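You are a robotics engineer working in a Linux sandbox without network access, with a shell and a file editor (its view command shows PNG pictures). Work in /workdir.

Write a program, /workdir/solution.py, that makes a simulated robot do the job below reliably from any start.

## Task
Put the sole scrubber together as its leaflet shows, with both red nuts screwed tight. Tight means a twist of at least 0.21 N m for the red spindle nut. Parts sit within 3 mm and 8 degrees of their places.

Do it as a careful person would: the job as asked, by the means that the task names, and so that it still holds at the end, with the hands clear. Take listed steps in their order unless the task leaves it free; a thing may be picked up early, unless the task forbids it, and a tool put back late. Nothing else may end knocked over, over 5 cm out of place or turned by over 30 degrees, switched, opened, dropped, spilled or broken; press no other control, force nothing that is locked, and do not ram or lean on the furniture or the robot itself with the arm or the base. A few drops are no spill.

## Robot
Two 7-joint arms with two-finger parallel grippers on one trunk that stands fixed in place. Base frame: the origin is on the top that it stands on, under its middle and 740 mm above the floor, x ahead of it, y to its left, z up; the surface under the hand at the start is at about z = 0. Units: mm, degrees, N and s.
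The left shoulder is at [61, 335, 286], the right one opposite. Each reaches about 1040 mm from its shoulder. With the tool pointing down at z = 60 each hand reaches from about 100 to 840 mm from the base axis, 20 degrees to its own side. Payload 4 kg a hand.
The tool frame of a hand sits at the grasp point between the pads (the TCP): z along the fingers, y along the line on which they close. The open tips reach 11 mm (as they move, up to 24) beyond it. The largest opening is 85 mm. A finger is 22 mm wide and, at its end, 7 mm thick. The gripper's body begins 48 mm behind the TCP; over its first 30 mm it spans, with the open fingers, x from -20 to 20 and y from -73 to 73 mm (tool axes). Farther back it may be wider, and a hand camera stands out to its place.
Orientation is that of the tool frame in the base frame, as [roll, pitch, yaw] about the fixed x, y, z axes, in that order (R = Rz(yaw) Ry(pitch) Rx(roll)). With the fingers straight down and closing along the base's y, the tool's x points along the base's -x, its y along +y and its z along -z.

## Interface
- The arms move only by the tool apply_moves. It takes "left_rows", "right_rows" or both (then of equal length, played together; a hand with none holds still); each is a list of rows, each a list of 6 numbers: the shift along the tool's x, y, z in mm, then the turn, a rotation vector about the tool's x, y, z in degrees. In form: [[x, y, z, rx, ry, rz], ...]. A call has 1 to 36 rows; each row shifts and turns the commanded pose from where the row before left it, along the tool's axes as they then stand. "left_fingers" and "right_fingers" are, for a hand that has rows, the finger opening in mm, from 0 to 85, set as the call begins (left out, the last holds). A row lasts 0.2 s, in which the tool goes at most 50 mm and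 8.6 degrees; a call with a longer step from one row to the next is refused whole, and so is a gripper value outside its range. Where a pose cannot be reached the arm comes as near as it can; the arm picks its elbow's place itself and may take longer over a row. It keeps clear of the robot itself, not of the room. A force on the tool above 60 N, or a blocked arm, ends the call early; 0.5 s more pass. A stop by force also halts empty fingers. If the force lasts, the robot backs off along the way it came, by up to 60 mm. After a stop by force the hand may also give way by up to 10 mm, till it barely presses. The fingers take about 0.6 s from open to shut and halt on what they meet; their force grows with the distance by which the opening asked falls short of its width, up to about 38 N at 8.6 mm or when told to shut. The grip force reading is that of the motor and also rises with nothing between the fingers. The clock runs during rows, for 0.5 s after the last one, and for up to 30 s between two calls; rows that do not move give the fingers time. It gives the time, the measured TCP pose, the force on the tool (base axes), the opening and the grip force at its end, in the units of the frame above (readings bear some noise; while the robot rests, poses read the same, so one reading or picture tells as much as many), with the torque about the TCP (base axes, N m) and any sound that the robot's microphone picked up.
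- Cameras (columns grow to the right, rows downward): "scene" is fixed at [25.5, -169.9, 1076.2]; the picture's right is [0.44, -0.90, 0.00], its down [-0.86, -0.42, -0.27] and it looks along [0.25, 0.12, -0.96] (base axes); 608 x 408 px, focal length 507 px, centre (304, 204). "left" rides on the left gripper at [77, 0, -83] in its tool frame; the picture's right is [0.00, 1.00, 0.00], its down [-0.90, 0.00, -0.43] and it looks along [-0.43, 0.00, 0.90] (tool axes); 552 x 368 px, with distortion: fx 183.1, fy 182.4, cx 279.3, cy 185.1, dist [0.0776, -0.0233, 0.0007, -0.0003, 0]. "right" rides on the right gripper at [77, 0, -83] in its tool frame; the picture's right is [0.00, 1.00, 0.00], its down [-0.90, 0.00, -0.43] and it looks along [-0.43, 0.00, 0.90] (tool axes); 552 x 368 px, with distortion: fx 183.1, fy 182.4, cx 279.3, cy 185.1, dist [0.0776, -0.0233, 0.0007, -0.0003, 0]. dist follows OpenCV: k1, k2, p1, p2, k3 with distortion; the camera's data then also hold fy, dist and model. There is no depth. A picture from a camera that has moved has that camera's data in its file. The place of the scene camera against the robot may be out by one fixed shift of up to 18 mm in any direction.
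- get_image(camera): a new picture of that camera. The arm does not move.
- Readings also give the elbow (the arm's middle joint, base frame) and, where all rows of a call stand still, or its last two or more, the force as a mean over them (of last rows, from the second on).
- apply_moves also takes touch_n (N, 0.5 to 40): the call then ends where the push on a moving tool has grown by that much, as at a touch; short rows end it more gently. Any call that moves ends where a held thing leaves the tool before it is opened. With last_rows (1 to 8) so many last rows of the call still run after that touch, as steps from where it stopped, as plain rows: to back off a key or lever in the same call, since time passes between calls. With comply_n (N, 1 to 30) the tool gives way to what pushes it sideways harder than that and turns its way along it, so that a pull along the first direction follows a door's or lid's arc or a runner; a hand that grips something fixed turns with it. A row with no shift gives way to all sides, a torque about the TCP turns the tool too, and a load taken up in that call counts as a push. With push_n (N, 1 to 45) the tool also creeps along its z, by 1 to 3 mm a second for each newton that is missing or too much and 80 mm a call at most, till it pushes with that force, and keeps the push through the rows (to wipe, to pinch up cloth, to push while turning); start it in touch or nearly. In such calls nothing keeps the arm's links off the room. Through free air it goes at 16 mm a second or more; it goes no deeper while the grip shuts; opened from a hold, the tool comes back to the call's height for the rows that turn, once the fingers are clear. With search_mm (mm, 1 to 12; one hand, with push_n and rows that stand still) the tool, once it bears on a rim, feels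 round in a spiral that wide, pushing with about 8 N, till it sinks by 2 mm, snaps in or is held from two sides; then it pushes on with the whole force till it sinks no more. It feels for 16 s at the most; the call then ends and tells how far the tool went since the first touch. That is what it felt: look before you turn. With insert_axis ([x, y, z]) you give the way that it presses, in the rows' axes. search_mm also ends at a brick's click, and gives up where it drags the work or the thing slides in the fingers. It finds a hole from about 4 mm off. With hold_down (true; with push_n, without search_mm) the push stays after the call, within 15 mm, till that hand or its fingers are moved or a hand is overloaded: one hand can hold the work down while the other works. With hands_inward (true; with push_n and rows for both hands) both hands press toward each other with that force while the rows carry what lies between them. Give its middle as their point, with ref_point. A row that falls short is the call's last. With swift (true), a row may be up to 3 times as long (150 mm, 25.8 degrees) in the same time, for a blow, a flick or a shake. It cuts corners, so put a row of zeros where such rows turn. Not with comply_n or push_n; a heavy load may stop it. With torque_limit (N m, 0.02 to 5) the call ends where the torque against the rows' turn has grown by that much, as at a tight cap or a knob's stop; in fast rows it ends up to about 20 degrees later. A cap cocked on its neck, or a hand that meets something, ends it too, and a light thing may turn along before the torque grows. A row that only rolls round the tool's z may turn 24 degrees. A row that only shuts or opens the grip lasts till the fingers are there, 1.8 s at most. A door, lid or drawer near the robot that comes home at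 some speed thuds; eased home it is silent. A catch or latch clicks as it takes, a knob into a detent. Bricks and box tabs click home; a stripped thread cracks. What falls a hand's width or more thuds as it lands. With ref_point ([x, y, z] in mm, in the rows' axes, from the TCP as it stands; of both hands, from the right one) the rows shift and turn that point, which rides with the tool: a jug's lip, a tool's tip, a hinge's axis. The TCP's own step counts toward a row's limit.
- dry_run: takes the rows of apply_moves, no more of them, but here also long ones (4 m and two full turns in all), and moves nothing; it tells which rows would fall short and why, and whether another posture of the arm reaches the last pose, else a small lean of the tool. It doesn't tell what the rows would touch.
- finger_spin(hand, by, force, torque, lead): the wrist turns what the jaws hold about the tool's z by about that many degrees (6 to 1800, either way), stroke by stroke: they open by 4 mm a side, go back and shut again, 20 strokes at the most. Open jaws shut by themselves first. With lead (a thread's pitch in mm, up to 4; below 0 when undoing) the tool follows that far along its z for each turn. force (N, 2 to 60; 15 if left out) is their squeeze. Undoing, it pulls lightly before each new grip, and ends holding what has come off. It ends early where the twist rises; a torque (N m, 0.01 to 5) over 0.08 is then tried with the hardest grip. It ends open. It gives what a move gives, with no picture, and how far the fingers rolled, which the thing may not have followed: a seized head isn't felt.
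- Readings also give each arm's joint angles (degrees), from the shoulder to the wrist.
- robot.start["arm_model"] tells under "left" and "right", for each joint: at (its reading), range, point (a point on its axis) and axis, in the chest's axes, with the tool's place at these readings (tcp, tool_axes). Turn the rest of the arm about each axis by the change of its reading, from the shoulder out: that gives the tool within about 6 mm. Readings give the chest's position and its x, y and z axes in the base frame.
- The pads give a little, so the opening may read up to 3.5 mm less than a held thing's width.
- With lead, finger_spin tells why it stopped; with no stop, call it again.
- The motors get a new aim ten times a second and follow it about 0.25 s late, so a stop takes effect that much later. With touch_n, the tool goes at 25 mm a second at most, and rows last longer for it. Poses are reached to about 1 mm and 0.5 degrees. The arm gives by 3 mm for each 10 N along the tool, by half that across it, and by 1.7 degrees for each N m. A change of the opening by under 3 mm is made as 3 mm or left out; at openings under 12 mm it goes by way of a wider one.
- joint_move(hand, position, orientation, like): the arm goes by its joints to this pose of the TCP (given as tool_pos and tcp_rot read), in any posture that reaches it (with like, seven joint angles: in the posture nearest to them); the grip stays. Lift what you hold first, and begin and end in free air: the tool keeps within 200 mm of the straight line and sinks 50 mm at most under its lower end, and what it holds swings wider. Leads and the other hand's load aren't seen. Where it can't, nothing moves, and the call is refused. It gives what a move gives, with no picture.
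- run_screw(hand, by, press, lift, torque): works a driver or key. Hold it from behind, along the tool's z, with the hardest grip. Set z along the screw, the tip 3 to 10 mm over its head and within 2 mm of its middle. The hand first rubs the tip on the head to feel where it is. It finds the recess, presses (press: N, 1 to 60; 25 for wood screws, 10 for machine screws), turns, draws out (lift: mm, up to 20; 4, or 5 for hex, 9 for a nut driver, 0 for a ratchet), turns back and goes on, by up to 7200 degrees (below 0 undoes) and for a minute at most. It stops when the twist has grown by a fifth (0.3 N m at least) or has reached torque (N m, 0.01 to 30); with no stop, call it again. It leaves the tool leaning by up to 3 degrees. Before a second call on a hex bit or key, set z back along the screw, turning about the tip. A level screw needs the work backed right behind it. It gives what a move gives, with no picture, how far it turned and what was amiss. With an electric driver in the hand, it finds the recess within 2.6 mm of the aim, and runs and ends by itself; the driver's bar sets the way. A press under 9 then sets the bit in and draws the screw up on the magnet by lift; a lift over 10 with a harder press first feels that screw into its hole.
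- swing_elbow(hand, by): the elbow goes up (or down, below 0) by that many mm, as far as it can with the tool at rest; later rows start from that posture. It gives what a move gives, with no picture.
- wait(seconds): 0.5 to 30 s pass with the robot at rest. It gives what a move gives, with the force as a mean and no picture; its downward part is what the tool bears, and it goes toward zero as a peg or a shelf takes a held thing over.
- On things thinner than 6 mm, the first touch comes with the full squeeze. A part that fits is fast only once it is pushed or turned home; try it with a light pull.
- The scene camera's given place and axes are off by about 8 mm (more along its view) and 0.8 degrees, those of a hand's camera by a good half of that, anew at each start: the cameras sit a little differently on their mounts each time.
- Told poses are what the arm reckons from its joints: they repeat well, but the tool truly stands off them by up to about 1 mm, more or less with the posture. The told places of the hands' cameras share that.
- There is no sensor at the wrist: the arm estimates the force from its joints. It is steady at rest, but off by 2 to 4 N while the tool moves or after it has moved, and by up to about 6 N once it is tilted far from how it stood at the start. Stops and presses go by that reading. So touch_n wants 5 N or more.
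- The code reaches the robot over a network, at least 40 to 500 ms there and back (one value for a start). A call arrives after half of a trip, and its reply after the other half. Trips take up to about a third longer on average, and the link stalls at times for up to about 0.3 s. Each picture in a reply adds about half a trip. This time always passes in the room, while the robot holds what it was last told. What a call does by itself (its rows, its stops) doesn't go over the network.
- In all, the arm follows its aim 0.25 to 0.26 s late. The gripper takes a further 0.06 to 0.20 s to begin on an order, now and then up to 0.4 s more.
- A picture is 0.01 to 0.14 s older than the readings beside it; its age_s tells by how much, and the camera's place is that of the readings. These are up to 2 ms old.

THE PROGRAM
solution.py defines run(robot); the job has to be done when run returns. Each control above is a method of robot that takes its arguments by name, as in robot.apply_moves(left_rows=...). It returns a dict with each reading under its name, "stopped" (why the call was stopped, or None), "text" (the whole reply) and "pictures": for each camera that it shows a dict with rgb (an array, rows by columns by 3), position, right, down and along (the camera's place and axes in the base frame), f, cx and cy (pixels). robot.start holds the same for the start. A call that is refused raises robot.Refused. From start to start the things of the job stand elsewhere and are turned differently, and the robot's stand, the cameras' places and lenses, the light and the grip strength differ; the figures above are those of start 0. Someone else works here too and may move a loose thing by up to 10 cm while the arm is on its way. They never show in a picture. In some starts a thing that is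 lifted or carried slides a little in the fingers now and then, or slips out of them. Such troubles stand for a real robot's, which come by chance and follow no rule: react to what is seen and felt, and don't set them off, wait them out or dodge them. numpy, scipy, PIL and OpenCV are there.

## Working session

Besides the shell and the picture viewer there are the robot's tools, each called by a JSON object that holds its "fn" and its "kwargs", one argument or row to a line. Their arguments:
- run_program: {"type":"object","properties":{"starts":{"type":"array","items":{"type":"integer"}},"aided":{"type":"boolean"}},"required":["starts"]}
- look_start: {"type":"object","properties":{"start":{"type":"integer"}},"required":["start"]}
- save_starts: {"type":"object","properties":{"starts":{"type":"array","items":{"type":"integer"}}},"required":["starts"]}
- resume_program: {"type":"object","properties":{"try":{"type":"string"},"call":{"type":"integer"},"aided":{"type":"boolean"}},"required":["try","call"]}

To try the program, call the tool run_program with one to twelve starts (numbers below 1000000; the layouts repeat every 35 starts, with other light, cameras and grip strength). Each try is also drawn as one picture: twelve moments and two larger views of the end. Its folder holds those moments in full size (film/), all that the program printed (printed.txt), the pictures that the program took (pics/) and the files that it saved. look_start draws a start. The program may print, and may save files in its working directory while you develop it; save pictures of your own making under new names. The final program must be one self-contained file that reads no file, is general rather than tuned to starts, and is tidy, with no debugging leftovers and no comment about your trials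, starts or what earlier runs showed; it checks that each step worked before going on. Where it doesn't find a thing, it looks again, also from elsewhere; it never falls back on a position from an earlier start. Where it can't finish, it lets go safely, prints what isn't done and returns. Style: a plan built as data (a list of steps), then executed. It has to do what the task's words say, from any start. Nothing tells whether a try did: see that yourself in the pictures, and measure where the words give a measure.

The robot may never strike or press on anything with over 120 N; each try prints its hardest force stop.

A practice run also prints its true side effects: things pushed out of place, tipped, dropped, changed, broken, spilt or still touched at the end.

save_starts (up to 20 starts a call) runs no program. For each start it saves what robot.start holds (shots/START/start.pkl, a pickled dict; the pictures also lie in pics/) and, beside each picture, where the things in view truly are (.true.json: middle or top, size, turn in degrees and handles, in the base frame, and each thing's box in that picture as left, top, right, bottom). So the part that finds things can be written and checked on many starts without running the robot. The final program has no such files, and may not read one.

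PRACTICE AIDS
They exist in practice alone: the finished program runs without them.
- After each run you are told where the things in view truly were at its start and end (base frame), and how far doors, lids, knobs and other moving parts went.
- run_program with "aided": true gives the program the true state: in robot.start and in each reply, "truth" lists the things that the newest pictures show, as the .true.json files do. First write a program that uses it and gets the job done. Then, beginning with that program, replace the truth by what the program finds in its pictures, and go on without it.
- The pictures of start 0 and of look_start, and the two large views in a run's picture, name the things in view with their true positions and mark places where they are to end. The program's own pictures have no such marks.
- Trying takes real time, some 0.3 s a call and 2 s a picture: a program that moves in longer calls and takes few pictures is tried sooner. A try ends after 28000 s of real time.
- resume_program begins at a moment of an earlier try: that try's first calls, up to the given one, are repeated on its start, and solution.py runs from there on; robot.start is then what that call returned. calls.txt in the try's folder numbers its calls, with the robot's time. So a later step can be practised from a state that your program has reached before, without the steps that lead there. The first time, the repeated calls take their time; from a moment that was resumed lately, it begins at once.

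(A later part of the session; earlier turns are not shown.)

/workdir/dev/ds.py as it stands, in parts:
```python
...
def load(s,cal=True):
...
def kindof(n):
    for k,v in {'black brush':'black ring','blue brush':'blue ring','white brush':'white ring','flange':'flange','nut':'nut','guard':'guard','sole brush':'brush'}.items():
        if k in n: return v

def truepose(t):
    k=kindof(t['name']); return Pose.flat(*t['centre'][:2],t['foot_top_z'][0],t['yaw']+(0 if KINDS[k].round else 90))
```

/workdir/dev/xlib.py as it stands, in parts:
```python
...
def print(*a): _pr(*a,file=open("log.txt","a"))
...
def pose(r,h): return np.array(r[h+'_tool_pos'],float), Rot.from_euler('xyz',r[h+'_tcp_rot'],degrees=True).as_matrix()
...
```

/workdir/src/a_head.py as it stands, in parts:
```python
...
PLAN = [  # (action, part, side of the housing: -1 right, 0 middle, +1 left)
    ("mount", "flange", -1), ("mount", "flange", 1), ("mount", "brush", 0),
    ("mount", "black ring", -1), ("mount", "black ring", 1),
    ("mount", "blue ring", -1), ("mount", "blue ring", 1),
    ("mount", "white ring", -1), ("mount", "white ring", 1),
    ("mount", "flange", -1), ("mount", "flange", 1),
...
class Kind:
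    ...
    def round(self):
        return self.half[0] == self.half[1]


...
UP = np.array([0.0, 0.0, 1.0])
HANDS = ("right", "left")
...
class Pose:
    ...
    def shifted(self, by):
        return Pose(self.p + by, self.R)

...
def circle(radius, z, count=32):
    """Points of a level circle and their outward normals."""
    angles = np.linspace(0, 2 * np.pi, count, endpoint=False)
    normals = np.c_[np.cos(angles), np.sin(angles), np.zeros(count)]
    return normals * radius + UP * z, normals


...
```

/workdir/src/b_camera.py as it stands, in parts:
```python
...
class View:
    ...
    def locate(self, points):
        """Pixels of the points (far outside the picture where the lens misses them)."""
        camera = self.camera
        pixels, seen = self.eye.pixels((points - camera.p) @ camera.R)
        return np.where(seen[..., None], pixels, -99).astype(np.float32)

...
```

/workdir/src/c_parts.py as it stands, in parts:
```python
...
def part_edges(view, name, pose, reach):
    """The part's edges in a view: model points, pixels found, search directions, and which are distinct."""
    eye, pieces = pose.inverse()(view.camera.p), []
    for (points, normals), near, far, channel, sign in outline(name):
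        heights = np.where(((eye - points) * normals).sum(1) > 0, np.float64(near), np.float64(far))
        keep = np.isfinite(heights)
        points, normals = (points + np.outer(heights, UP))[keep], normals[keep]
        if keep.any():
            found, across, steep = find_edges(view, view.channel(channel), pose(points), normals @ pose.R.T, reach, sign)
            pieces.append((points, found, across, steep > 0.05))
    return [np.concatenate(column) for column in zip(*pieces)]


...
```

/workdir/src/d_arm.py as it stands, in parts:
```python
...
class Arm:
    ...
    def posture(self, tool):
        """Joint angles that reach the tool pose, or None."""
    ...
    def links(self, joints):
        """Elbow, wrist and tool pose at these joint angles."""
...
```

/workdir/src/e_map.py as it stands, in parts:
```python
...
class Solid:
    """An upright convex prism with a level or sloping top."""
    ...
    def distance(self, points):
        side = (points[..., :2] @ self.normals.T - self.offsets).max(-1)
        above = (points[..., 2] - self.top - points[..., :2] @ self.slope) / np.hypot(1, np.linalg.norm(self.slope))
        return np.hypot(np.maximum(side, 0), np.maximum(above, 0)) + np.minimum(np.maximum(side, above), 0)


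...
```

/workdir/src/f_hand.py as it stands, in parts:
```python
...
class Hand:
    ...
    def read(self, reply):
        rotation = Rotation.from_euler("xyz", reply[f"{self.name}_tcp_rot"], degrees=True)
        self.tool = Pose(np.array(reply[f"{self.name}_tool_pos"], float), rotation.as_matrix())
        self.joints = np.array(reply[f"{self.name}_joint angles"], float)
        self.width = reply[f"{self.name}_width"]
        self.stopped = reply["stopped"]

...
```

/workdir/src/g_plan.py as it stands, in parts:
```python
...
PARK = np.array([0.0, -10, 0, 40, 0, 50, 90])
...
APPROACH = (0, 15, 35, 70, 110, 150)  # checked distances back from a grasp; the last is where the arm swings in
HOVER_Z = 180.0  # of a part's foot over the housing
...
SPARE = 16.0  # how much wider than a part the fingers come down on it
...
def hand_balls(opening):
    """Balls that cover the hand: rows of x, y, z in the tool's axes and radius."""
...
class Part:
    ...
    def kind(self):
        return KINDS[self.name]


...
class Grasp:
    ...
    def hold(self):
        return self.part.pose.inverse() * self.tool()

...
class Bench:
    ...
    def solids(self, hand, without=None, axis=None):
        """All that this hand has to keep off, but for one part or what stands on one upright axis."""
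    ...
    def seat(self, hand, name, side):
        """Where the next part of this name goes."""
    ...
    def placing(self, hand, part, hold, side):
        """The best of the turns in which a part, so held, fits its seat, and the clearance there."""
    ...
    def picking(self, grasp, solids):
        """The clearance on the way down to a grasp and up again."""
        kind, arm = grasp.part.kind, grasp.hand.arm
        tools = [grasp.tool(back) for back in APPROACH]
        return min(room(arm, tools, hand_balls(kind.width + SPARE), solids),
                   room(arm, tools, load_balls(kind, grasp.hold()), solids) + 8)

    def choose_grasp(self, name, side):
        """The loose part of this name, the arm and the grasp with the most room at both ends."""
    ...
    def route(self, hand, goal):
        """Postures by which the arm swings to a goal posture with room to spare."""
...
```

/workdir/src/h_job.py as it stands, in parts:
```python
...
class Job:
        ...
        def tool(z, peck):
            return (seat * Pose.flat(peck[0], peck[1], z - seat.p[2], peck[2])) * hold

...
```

```bash
cd /workdir && cat > dev/t_plan.py <<'E'
exec(open('dev/ds.py').read())
class R: pass
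def world(s):
    st,eyes,views,T,H=load(s); r=R(); r.start=st; job=Job(r); b=job.bench; b.housing={h:H for h in HANDS}
    for t in T:
        k=kindof(t['name'])
        if k: [p for p in b.parts if p.name==k and not p.pose][0].pose=truepose(t)
    for d in pickle.load(open(f'dev/sol{s}.pkl','rb')):
        x=Solid.__new__(Solid); x.__dict__=d; b.others.append(x)
    for h in job.hands: h.joints=PARK; h.parked=True
    return job,b
if __name__=='__main__':
  for s in map(int,sys.argv[1:]):
    job,b=world(s); t0=time.time(); out=[]
    for a,name,side in PLAN:
        if a!='mount': continue
        g=b.choose_grasp(name,side)
        if not g: out.append(f'NONE {name}'); continue
        gap=b.picking(g,b.solids(g.hand,g.part)); seat,pl=b.placing(g.hand,g.part,g.hold(),side); h=g.hand
        for o in job.hands:
            if o is not h: o.parked=True; o.joints=PARK
        q=h.arm.posture(g.tool(150)); r1=b.route(h,q); h.joints=q; h.load=g; h.width=g.part.kind.width
        q=h.arm.posture(seat.shifted(UP*(HOVER_Z-seat.p[2]))*g.hold()); r2=b.route(h,q); h.joints=q; h.load=None; h.parked=False
        if gap<8 or abs(g.lean)>10 or pl<4 or len(r1)+len(r2)>3: out.append(f'{name} {g.part.pose.p[:2].astype(int)} {h.name[0]} y{g.yaw%360:.0f} l{g.lean} gap {gap:.0f} pl {pl:.0f} r{len(r1)}{len(r2)}')
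        g.part.pose,g.part.mounted=seat,True
    print(s,'%.0fs'%(time.time()-t0),' | '.join(out),flush=True)
E
(python dev/t_plan.py 0 1 2 3 4 5 6 7 8 9 > /tmp/a.txt & python dev/t_plan.py 10 11 12 13 14 15 16 17 18 19 > /tmp/b.txt; wait); cat /tmp/a.txt /tmp/b.txt
```

```text
0 1s flange [ 265 -346] r y50 l20 gap 85 pl 6 r12 | guard [ 525 -307] r y29 l0 gap 34 pl 2 r11 | guard [421 327] l y138 l-10 gap 8 pl 3 r11
1 2s guard [ 204 -239] r y349 l20 gap 70 pl 3 r11 | guard [394 219] l y44 l0 gap 51 pl 2 r11
2 4s flange [ 435 -166] r y122 l0 gap 5 pl 6 r11 | guard [141 -61] r y230 l0 gap 30 pl 2 r11 | guard [290 368] r y268 l20 gap 10 pl 4 r11 | nut [ 562 -257] r y99 l0 gap 18 pl 6 r23
3 3s flange [ 485 -230] l y206 l40 gap 13 pl 5 r11 | guard [271 289] l y70 l20 gap 18 pl 4 r12 | guard [ 269 -224] r y350 l10 gap 58 pl 3 r11
4 2s brush [209 -91] r y92 l10 gap 8 pl 5 r11 | guard [ 299 -107] r y196 l0 gap 20 pl 2 r11 | guard [113  14] r y188 l-10 gap 18 pl 3 r11
5 2s white ring [596 267] l y55 l0 gap 8 pl 6 r32 | guard [ 146 -182] r y90 l20 gap 37 pl 3 r11 | guard [356 211] l y18 l0 gap 50 pl 2 r11
6 1s white ring [ 537 -329] r y88 l0 gap 63 pl 6 r31 | guard [334 235] l y59 l0 gap 70 pl 2 r11 | guard [ 158 -187] l y314 l10 gap 28 pl 3 r11
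7 3s black ring [ 535 -417] r y73 l0 gap 70 pl 6 r31 | black ring [567 179] l y82 l10 gap -0 pl 6 r32 | guard [356  83] l y49 l10 gap 25 pl 3 r12 | guard [ 348 -375] r y98 l0 gap 66 pl 2 r11
8 4s white ring [ 527 -447] r y80 l0 gap 20 pl 6 r22 | flange [  85 -484] l y50 l40 gap 3 pl 5 r12 | guard [ 306 -432] r y83 l0 gap 73 pl 2 r11 | guard [424  76] r y151 l0 gap 30 pl 2 r11 | nut [  79 -410] l y30 l30 gap -31 pl 6 r11
9 3s black ring [ 265 -339] r y60 l20 gap 64 pl 5 r12 | blue ring [484 136] r y138 l40 gap 14 pl 6 r11 | white ring [562 233] l y279 l0 gap 13 pl 6 r31 | guard [311 245] l y105 l0 gap 38 pl 2 r11 | guard [ 107 -210] l y10 l20 gap 40 pl 4 r12
10 2s black ring [ 623 -275] r y98 l0 gap 12 pl 6 r23 | white ring [ 587 -431] r y296 l0 gap 14 pl 6 r22 | guard [ 423 -369] r y97 l0 gap 24 pl 2 r11 | guard [625 269] l y174 l30 gap 3 pl 3 r11
11 2s blue ring [572 261] l y76 l0 gap 30 pl 6 r31 | guard [ 315 -256] r y62 l0 gap 51 pl 2 r11 | guard [377 204] l y113 l0 gap 35 pl 2 r11 | nut [441 364] l y145 l-20 gap 16 pl 6 r21
12 2s guard [366 263] l y81 l0 gap 52 pl 2 r11 | guard [ 274 -263] l y107 l0 gap 57 pl 2 r11 | nut [ 546 -295] r y92 l0 gap 21 pl 6 r31
13 2s blue ring [565 309] l y83 l0 gap 22 pl 6 r31 | white ring [400 395] l y282 l40 gap 3 pl 5 r22 | flange [293 363] l y108 l-20 gap 21 pl 6 r21 | guard [235  -6] l y26 l0 gap 85 pl 2 r11 | guard [449 259] l y96 l0 gap 37 pl 2 r11
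14 1s guard [ 323 -233] r y99 l0 gap 38 pl 2 r11 | guard [348 174] l y117 l0 gap 7 pl 2 r11
15 3s flange [ 572 -325] r y93 l0 gap 46 pl 6 r32 | guard [ 393 -397] r y22 l0 gap 30 pl 2 r11 | guard [190 111] l y44 l0 gap 59 pl 2 r11
16 1s guard [276 293] l y57 l20 gap 48 pl 4 r12 | guard [ 119 -160] l y16 l10 gap 25 pl 3 r11
17 2s black ring [ 540 -362] r y79 l0 gap 36 pl 6 r32 | guard [ 134 -237] l y209 l-10 gap 23 pl 3 r11 | guard [579 198] l y313 l0 gap 3 pl 2 r22 | nut [  49 -218] l y18 l30 gap 19 pl 5 r11
18 3s brush [ 126 -220] l y84 l40 gap 30 pl 5 r12 | blue ring [ 572 -430] r y66 l0 gap 17 pl 6 r32 | white ring [619 219] l y103 l0 gap -30 pl 6 r21 | guard [ 195 -452] r y352 l20 gap 13 pl 3 r11 | guard [144 242] r y27 l10 gap 18 pl 3 r11
19 1s brush [103 131] r y257 l20 gap -38 pl 5 r11 | black ring [ 534 -475] r y79 l0 gap 14 pl 6 r22 | guard [ 288 -169] r y67 l0 gap 41 pl 2 r11 | NONE guard
```

```bash
cd /workdir && cat > dev/t_hard.py <<'E'
exec(open('dev/t_plan.py').read().split("if __name__")[0])
def why(g,solids):
    k=g.part.kind; balls=hand_balls(k.width+SPARE); worst=(999,)
    qs=[g.hand.arm.posture(g.tool(b)) for b in APPROACH]
    for back,q in zip(APPROACH,qs):
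        e,w,tool=g.hand.arm.links(q); P=np.r_[tool(balls[:,:3]),np.linspace(w,e,7),np.linspace(e,g.hand.arm.shoulder,9)[:5]]; r=np.r_[balls[:,3],np.full(12,50.)]
        for s in solids:
            d=s.distance(P)-r; i=d.argmin()
            if d[i]<worst[0]: worst=(round(d[i],1),back,balls[i].round() if i<len(balls) else 'arm%d'%(i-len(balls)),s.middle[:2].round(),round(s.top))
    return worst,qs[0].round(),qs[-1].round()
for s,xy in eval(sys.argv[1]):
    job,b=world(s); part=min(b.parts,key=lambda p:np.linalg.norm(p.pose.p[:2]-xy)); b.parts=[part]
    print('==',s,part.name,part.pose.p,round(part.pose.yaw),[ (x.corners[:,1].min().round(),x.corners[:,1].max().round(),x.corners[:,0].min().round()) for x in b.others if x.slope.any()] if xy[0]>450 else '')
    for h in job.hands:
        S=b.solids(h,part); O=[Grasp(h,part,y,l) for l in (0,10,-10,20,-20,-30,30,40,50,60) for y in part.pose.yaw+np.arange(0,360,15 if part.kind.round else 180)]
        O=sorted([(b.picking(g,S),i) +(g,) for i,g in enumerate(O)],reverse=True)[:2]
        for gap,_,g in O:
            if gap>-900: print('  ',h.name,round(g.yaw%360),g.lean,round(gap),*why(g,S))
E
python dev/t_hard.py "[(7,(567,179)),(18,(619,219)),(10,(625,269)),(17,(579,198)),(13,(400,395)),(8,(85,-484)),(8,(79,-410)),(19,(103,131)),(19,(132,-414))]" | sed 's/np.float64//g;s/array//g'
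```

```text
== 7 black ring [567. 179.   0.] -83 [((223.0), (435.0), (529.0)), ((-320.0), (151.0), (512.0)), ((467.0), (642.0), (511.0))]
   right 172 60 -14 ((-14.5), 0, ([  0.,  44., -20.,  11.]), ([606., -95.]), -815) [  67.   71.   -0.   70.   81.   58. -135.] [  80.   61.   -0.   78.   71.   66. -134.]
   right 172 50 -15 ((-15.4), 0, ([  0.,  44., -20.,  11.]), ([606., -95.]), -815) [  64.   67.   -0.   70.   70.   51. -123.] [  75.   55.   -0.   77.   61.   60. -121.]
   left 82 10 0 ((-0.2), 0, ([  0.,   0., -88.,  40.]), ([633., 324.]), -903) [ 11.  48.   0.  90. -15.  42.  98.] [  8.  36.   0.  83. -11.  62.  95.]
   left 277 -10 0 ((-0.5), 70, ([  0.,  51., -55.,  21.]), ([633., 324.]), -903) [ 11.  47.   0.  93. -16.  38. -96.] [  8.  33.   0.  87. -11.  57. -99.]
== 18 white ring [619. 219.   0.] -47 [((-297.0), (152.0), (481.0)), ((267.0), (636.0), (473.0))]
   right 193 20 -15 ((-14.5), 0, ([  0., -51., -55.,  21.]), ([591., 505.]), -643) [ 49.  71.  -0.  38.  14.  55. -43.] [ 52.  55.  -0.  47.  14.  63. -44.]
   right 13 -20 -15 ((-14.5), 0, ([  0.,  51., -55.,  21.]), ([591., 505.]), -643) [ 49.  71.  -0.  38.  14.  55. 137.] [ 52.  55.  -0.  47.  14.  63. 136.]
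   left 43 0 -8 ((-8.3), 0, ([ 77.,   0., -92.,  26.]), ([570., -43.]), -789) [ 11.  53.   0.  79.   0.  48. 126.] [ 11.  41.   0.  71.   0.  68. 126.]
   left 28 -10 -10 ((-10.0), 150, ([  0., -51., -55.,  21.]), ([570., -43.]), -789) [ 15.  49.   0.  89.  12.  35. 128.] [ 17.  34.   0.  85.   9.  53. 130.]
== 10 guard [625. 269.   0.] -6 [((320.0), (537.0), (524.0)), ((-224.0), (229.0), (511.0))]
   right 174 50 3 ((3.4), 0, ([  0., -30., -55.,  21.]), ([620., 449.]), -777) [ 63.  77.  -0.  35.  55.  60. -95.] [  72.   63.   -0.   48.   54.   68. -100.]
   right 174 60 3 ((3.2), 0, ([  0., -30., -55.,  21.]), ([620., 449.]), -777) [  66.   79.   -0.   39.   69.   61. -108.] [  76.   67.   -0.   53.   66.   70. -114.]
   left 174 30 3 ((3.2), 0, ([  0., -30., -55.,  21.]), ([620., 449.]), -777) [  6.  39.   0. 114.  -2.  -3.   2.] [  6.  16.   0. 120.   1.  14.  -1.]
   left 174 40 3 ((3.1), 0, ([  0., -30., -55.,  21.]), ([620., 449.]), -777) [  6.  41.   0. 123.  -0. -24.   0.] [  6.  15.   0. 135.  -1. -11.   1.]
== 17 guard [579. 198.   0.] 133 [((264.0), (636.0), (470.0)), ((-289.0), (153.0), (478.0))]
   left 313 0 3 ((3.3), 0, ([  0., -45., -85.,  22.]), ([590., -48.]), -769) [  14.   45.    0.   86.    0.   49. -147.] [  14.   35.    0.   75.    0.   70. -147.]
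   left 313 -10 3 ((2.7), 15, ([  0.,  45., -85.,  22.]), ([609., 414.]), -590) [  11.   41.    0.   96.  -10.   35. -136.] [   9.   27.    0.   90.   -7.   55. -138.]
== 13 white ring [400. 395.   0.] 102 
   right 297 50 3 ((12.2), 0, ([ 8., 39., 12.,  4.]), ([387., 475.]), 146) [ 48.  76.  -0.  45. -60.  55. 104.] [ 39.  63.  -0.  57. -58.  63. 108.]
   right 117 -30 3 ((9.8), 0, ([ -8., -39.,  12.,   4.]), ([387., 475.]), 146) [  55.   78.   -0.   27.  -30.   63. -107.] [  49.   63.   -0.   38.  -29.   70. -104.]
   left 282 50 3 ((16.3), 0, ([  8., -39.,  12.,   4.]), ([387., 475.]), 146) [  24.   55.    0.  110.   46.   60. -166.] [  35.   48.    0.   94.   32.   80. -155.]
   left 117 -30 3 ((9.8), 0, ([ -8., -39.,  12.,   4.]), ([387., 475.]), 146) [ 10.  45.   0. 112.  33.  47.  25.] [18. 34.  0. 98. 22. 71. 34.]
== 8 flange [  85. -484.    0.] -160 
   right 155 -30 2 ((1.9), 150, 'arm0', ([    0., -1635.]), 3000) [-53.  40.  -0. 138.  26.  32.   2.] [-47.  22.  -0. 121.  12.  66.  14.]
   right 35 -30 -34 ((-33.6), 150, 'arm0', ([    0., -1635.]), 3000) [-113.   40.   -0.  141.  -32.   30.    0.] [-120.   21.   -0.  123.  -14.   64.  -16.]
   left 35 60 24 ((24.2), 15, ([  0.,  48., -55.,  21.]), ([  60., -330.]), 760) [ 69.  86.   0.  31. -67.  66. 108.] [ 58.  74.   0.  44. -64.  74. 114.]
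   left 35 50 24 ((24.1), 35, ([  0.,  48., -55.,  21.]), ([  60., -330.]), 760) [ 71.  83.   0.  29. -55.  64.  97.] [ 62.  69.   0.  42. -53.  71. 103.]
== 8 nut [  79. -410.    0.] 30 
   left 30 60 -20 ((-19.9), 0, ([  5.,  40., -30.,  14.]), ([  60., -330.]), 760) [ 66.  77.   0.  52. -69.  67. 123.] [ 55.  69.   0.  55. -62.  77. 123.]
   left 30 50 -22 ((-21.8), 0, ([  0.,  42., -55.,  21.]), ([  60., -330.]), 760) [ 69.  73.   0.  52. -59.  62. 114.] [ 59.  63.   0.  56. -53.  72. 114.]
== 19 brush [103. 131.   0.] 77 
   right 257 -20 -11 ((-11.3), 15, 'arm6', ([-0.,  0.]), 1100) [83. 53. -0. 79. -2. 68. -5.] [83. 49. -0. 57. -2. 93. -5.]
   right 257 -10 -15 ((-14.6), 35, 'arm5', ([-0.,  0.]), 1100) [84. 46. -0. 91. -2. 52. -6.] [84. 37. -0. 77. -1. 76. -6.]
   left 77 -20 -41 ((-40.9), 150, 'arm1', ([-0.,  0.]), 1100) [ 86.  34.   0. 133.  10.  33.   7.] [ 89.  17.   0. 116.   5.  66.  11.]
   left 77 -30 -54 ((-53.9), 150, 'arm3', ([-0.,  0.]), 1100) [ 89.  40.   0. 125.  10.  45.   5.] [ 91.  29.   0. 105.   6.  76.   9.]
== 19 guard [ 132. -414.    0.] -6 
```

```bash
cd /workdir && cat > dev/t_tr.py <<'E'
exec(open('dev/ds.py').read())
st,eyes,views,T,H=load(0); ims=[]
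for i in (4,5,6,7,11,19,20,21,25):
    v=views[i]; im=(v.rgb[...,::-1]*1.6).clip(0,255).astype(np.uint8).copy()
    for z in (0,100,200,300):
        for c,r in (((0,0),60),((60,330),48),((60,-330),48)):
            for p in v.locate(circle(r,z,24)[0]+[*c,0]): cv2.circle(im,tuple(p.round().astype(int).tolist()),1,[(0,0,255),(0,255,0),(255,0,0),(0,255,255)][z//100],-1)
    ims.append(im)
cv2.imwrite('viz/m1.png',np.vstack([np.hstack(ims[i:i+3]) for i in range(0,9,3)]))
E
python dev/t_tr.py
```

```text
(no output)
```

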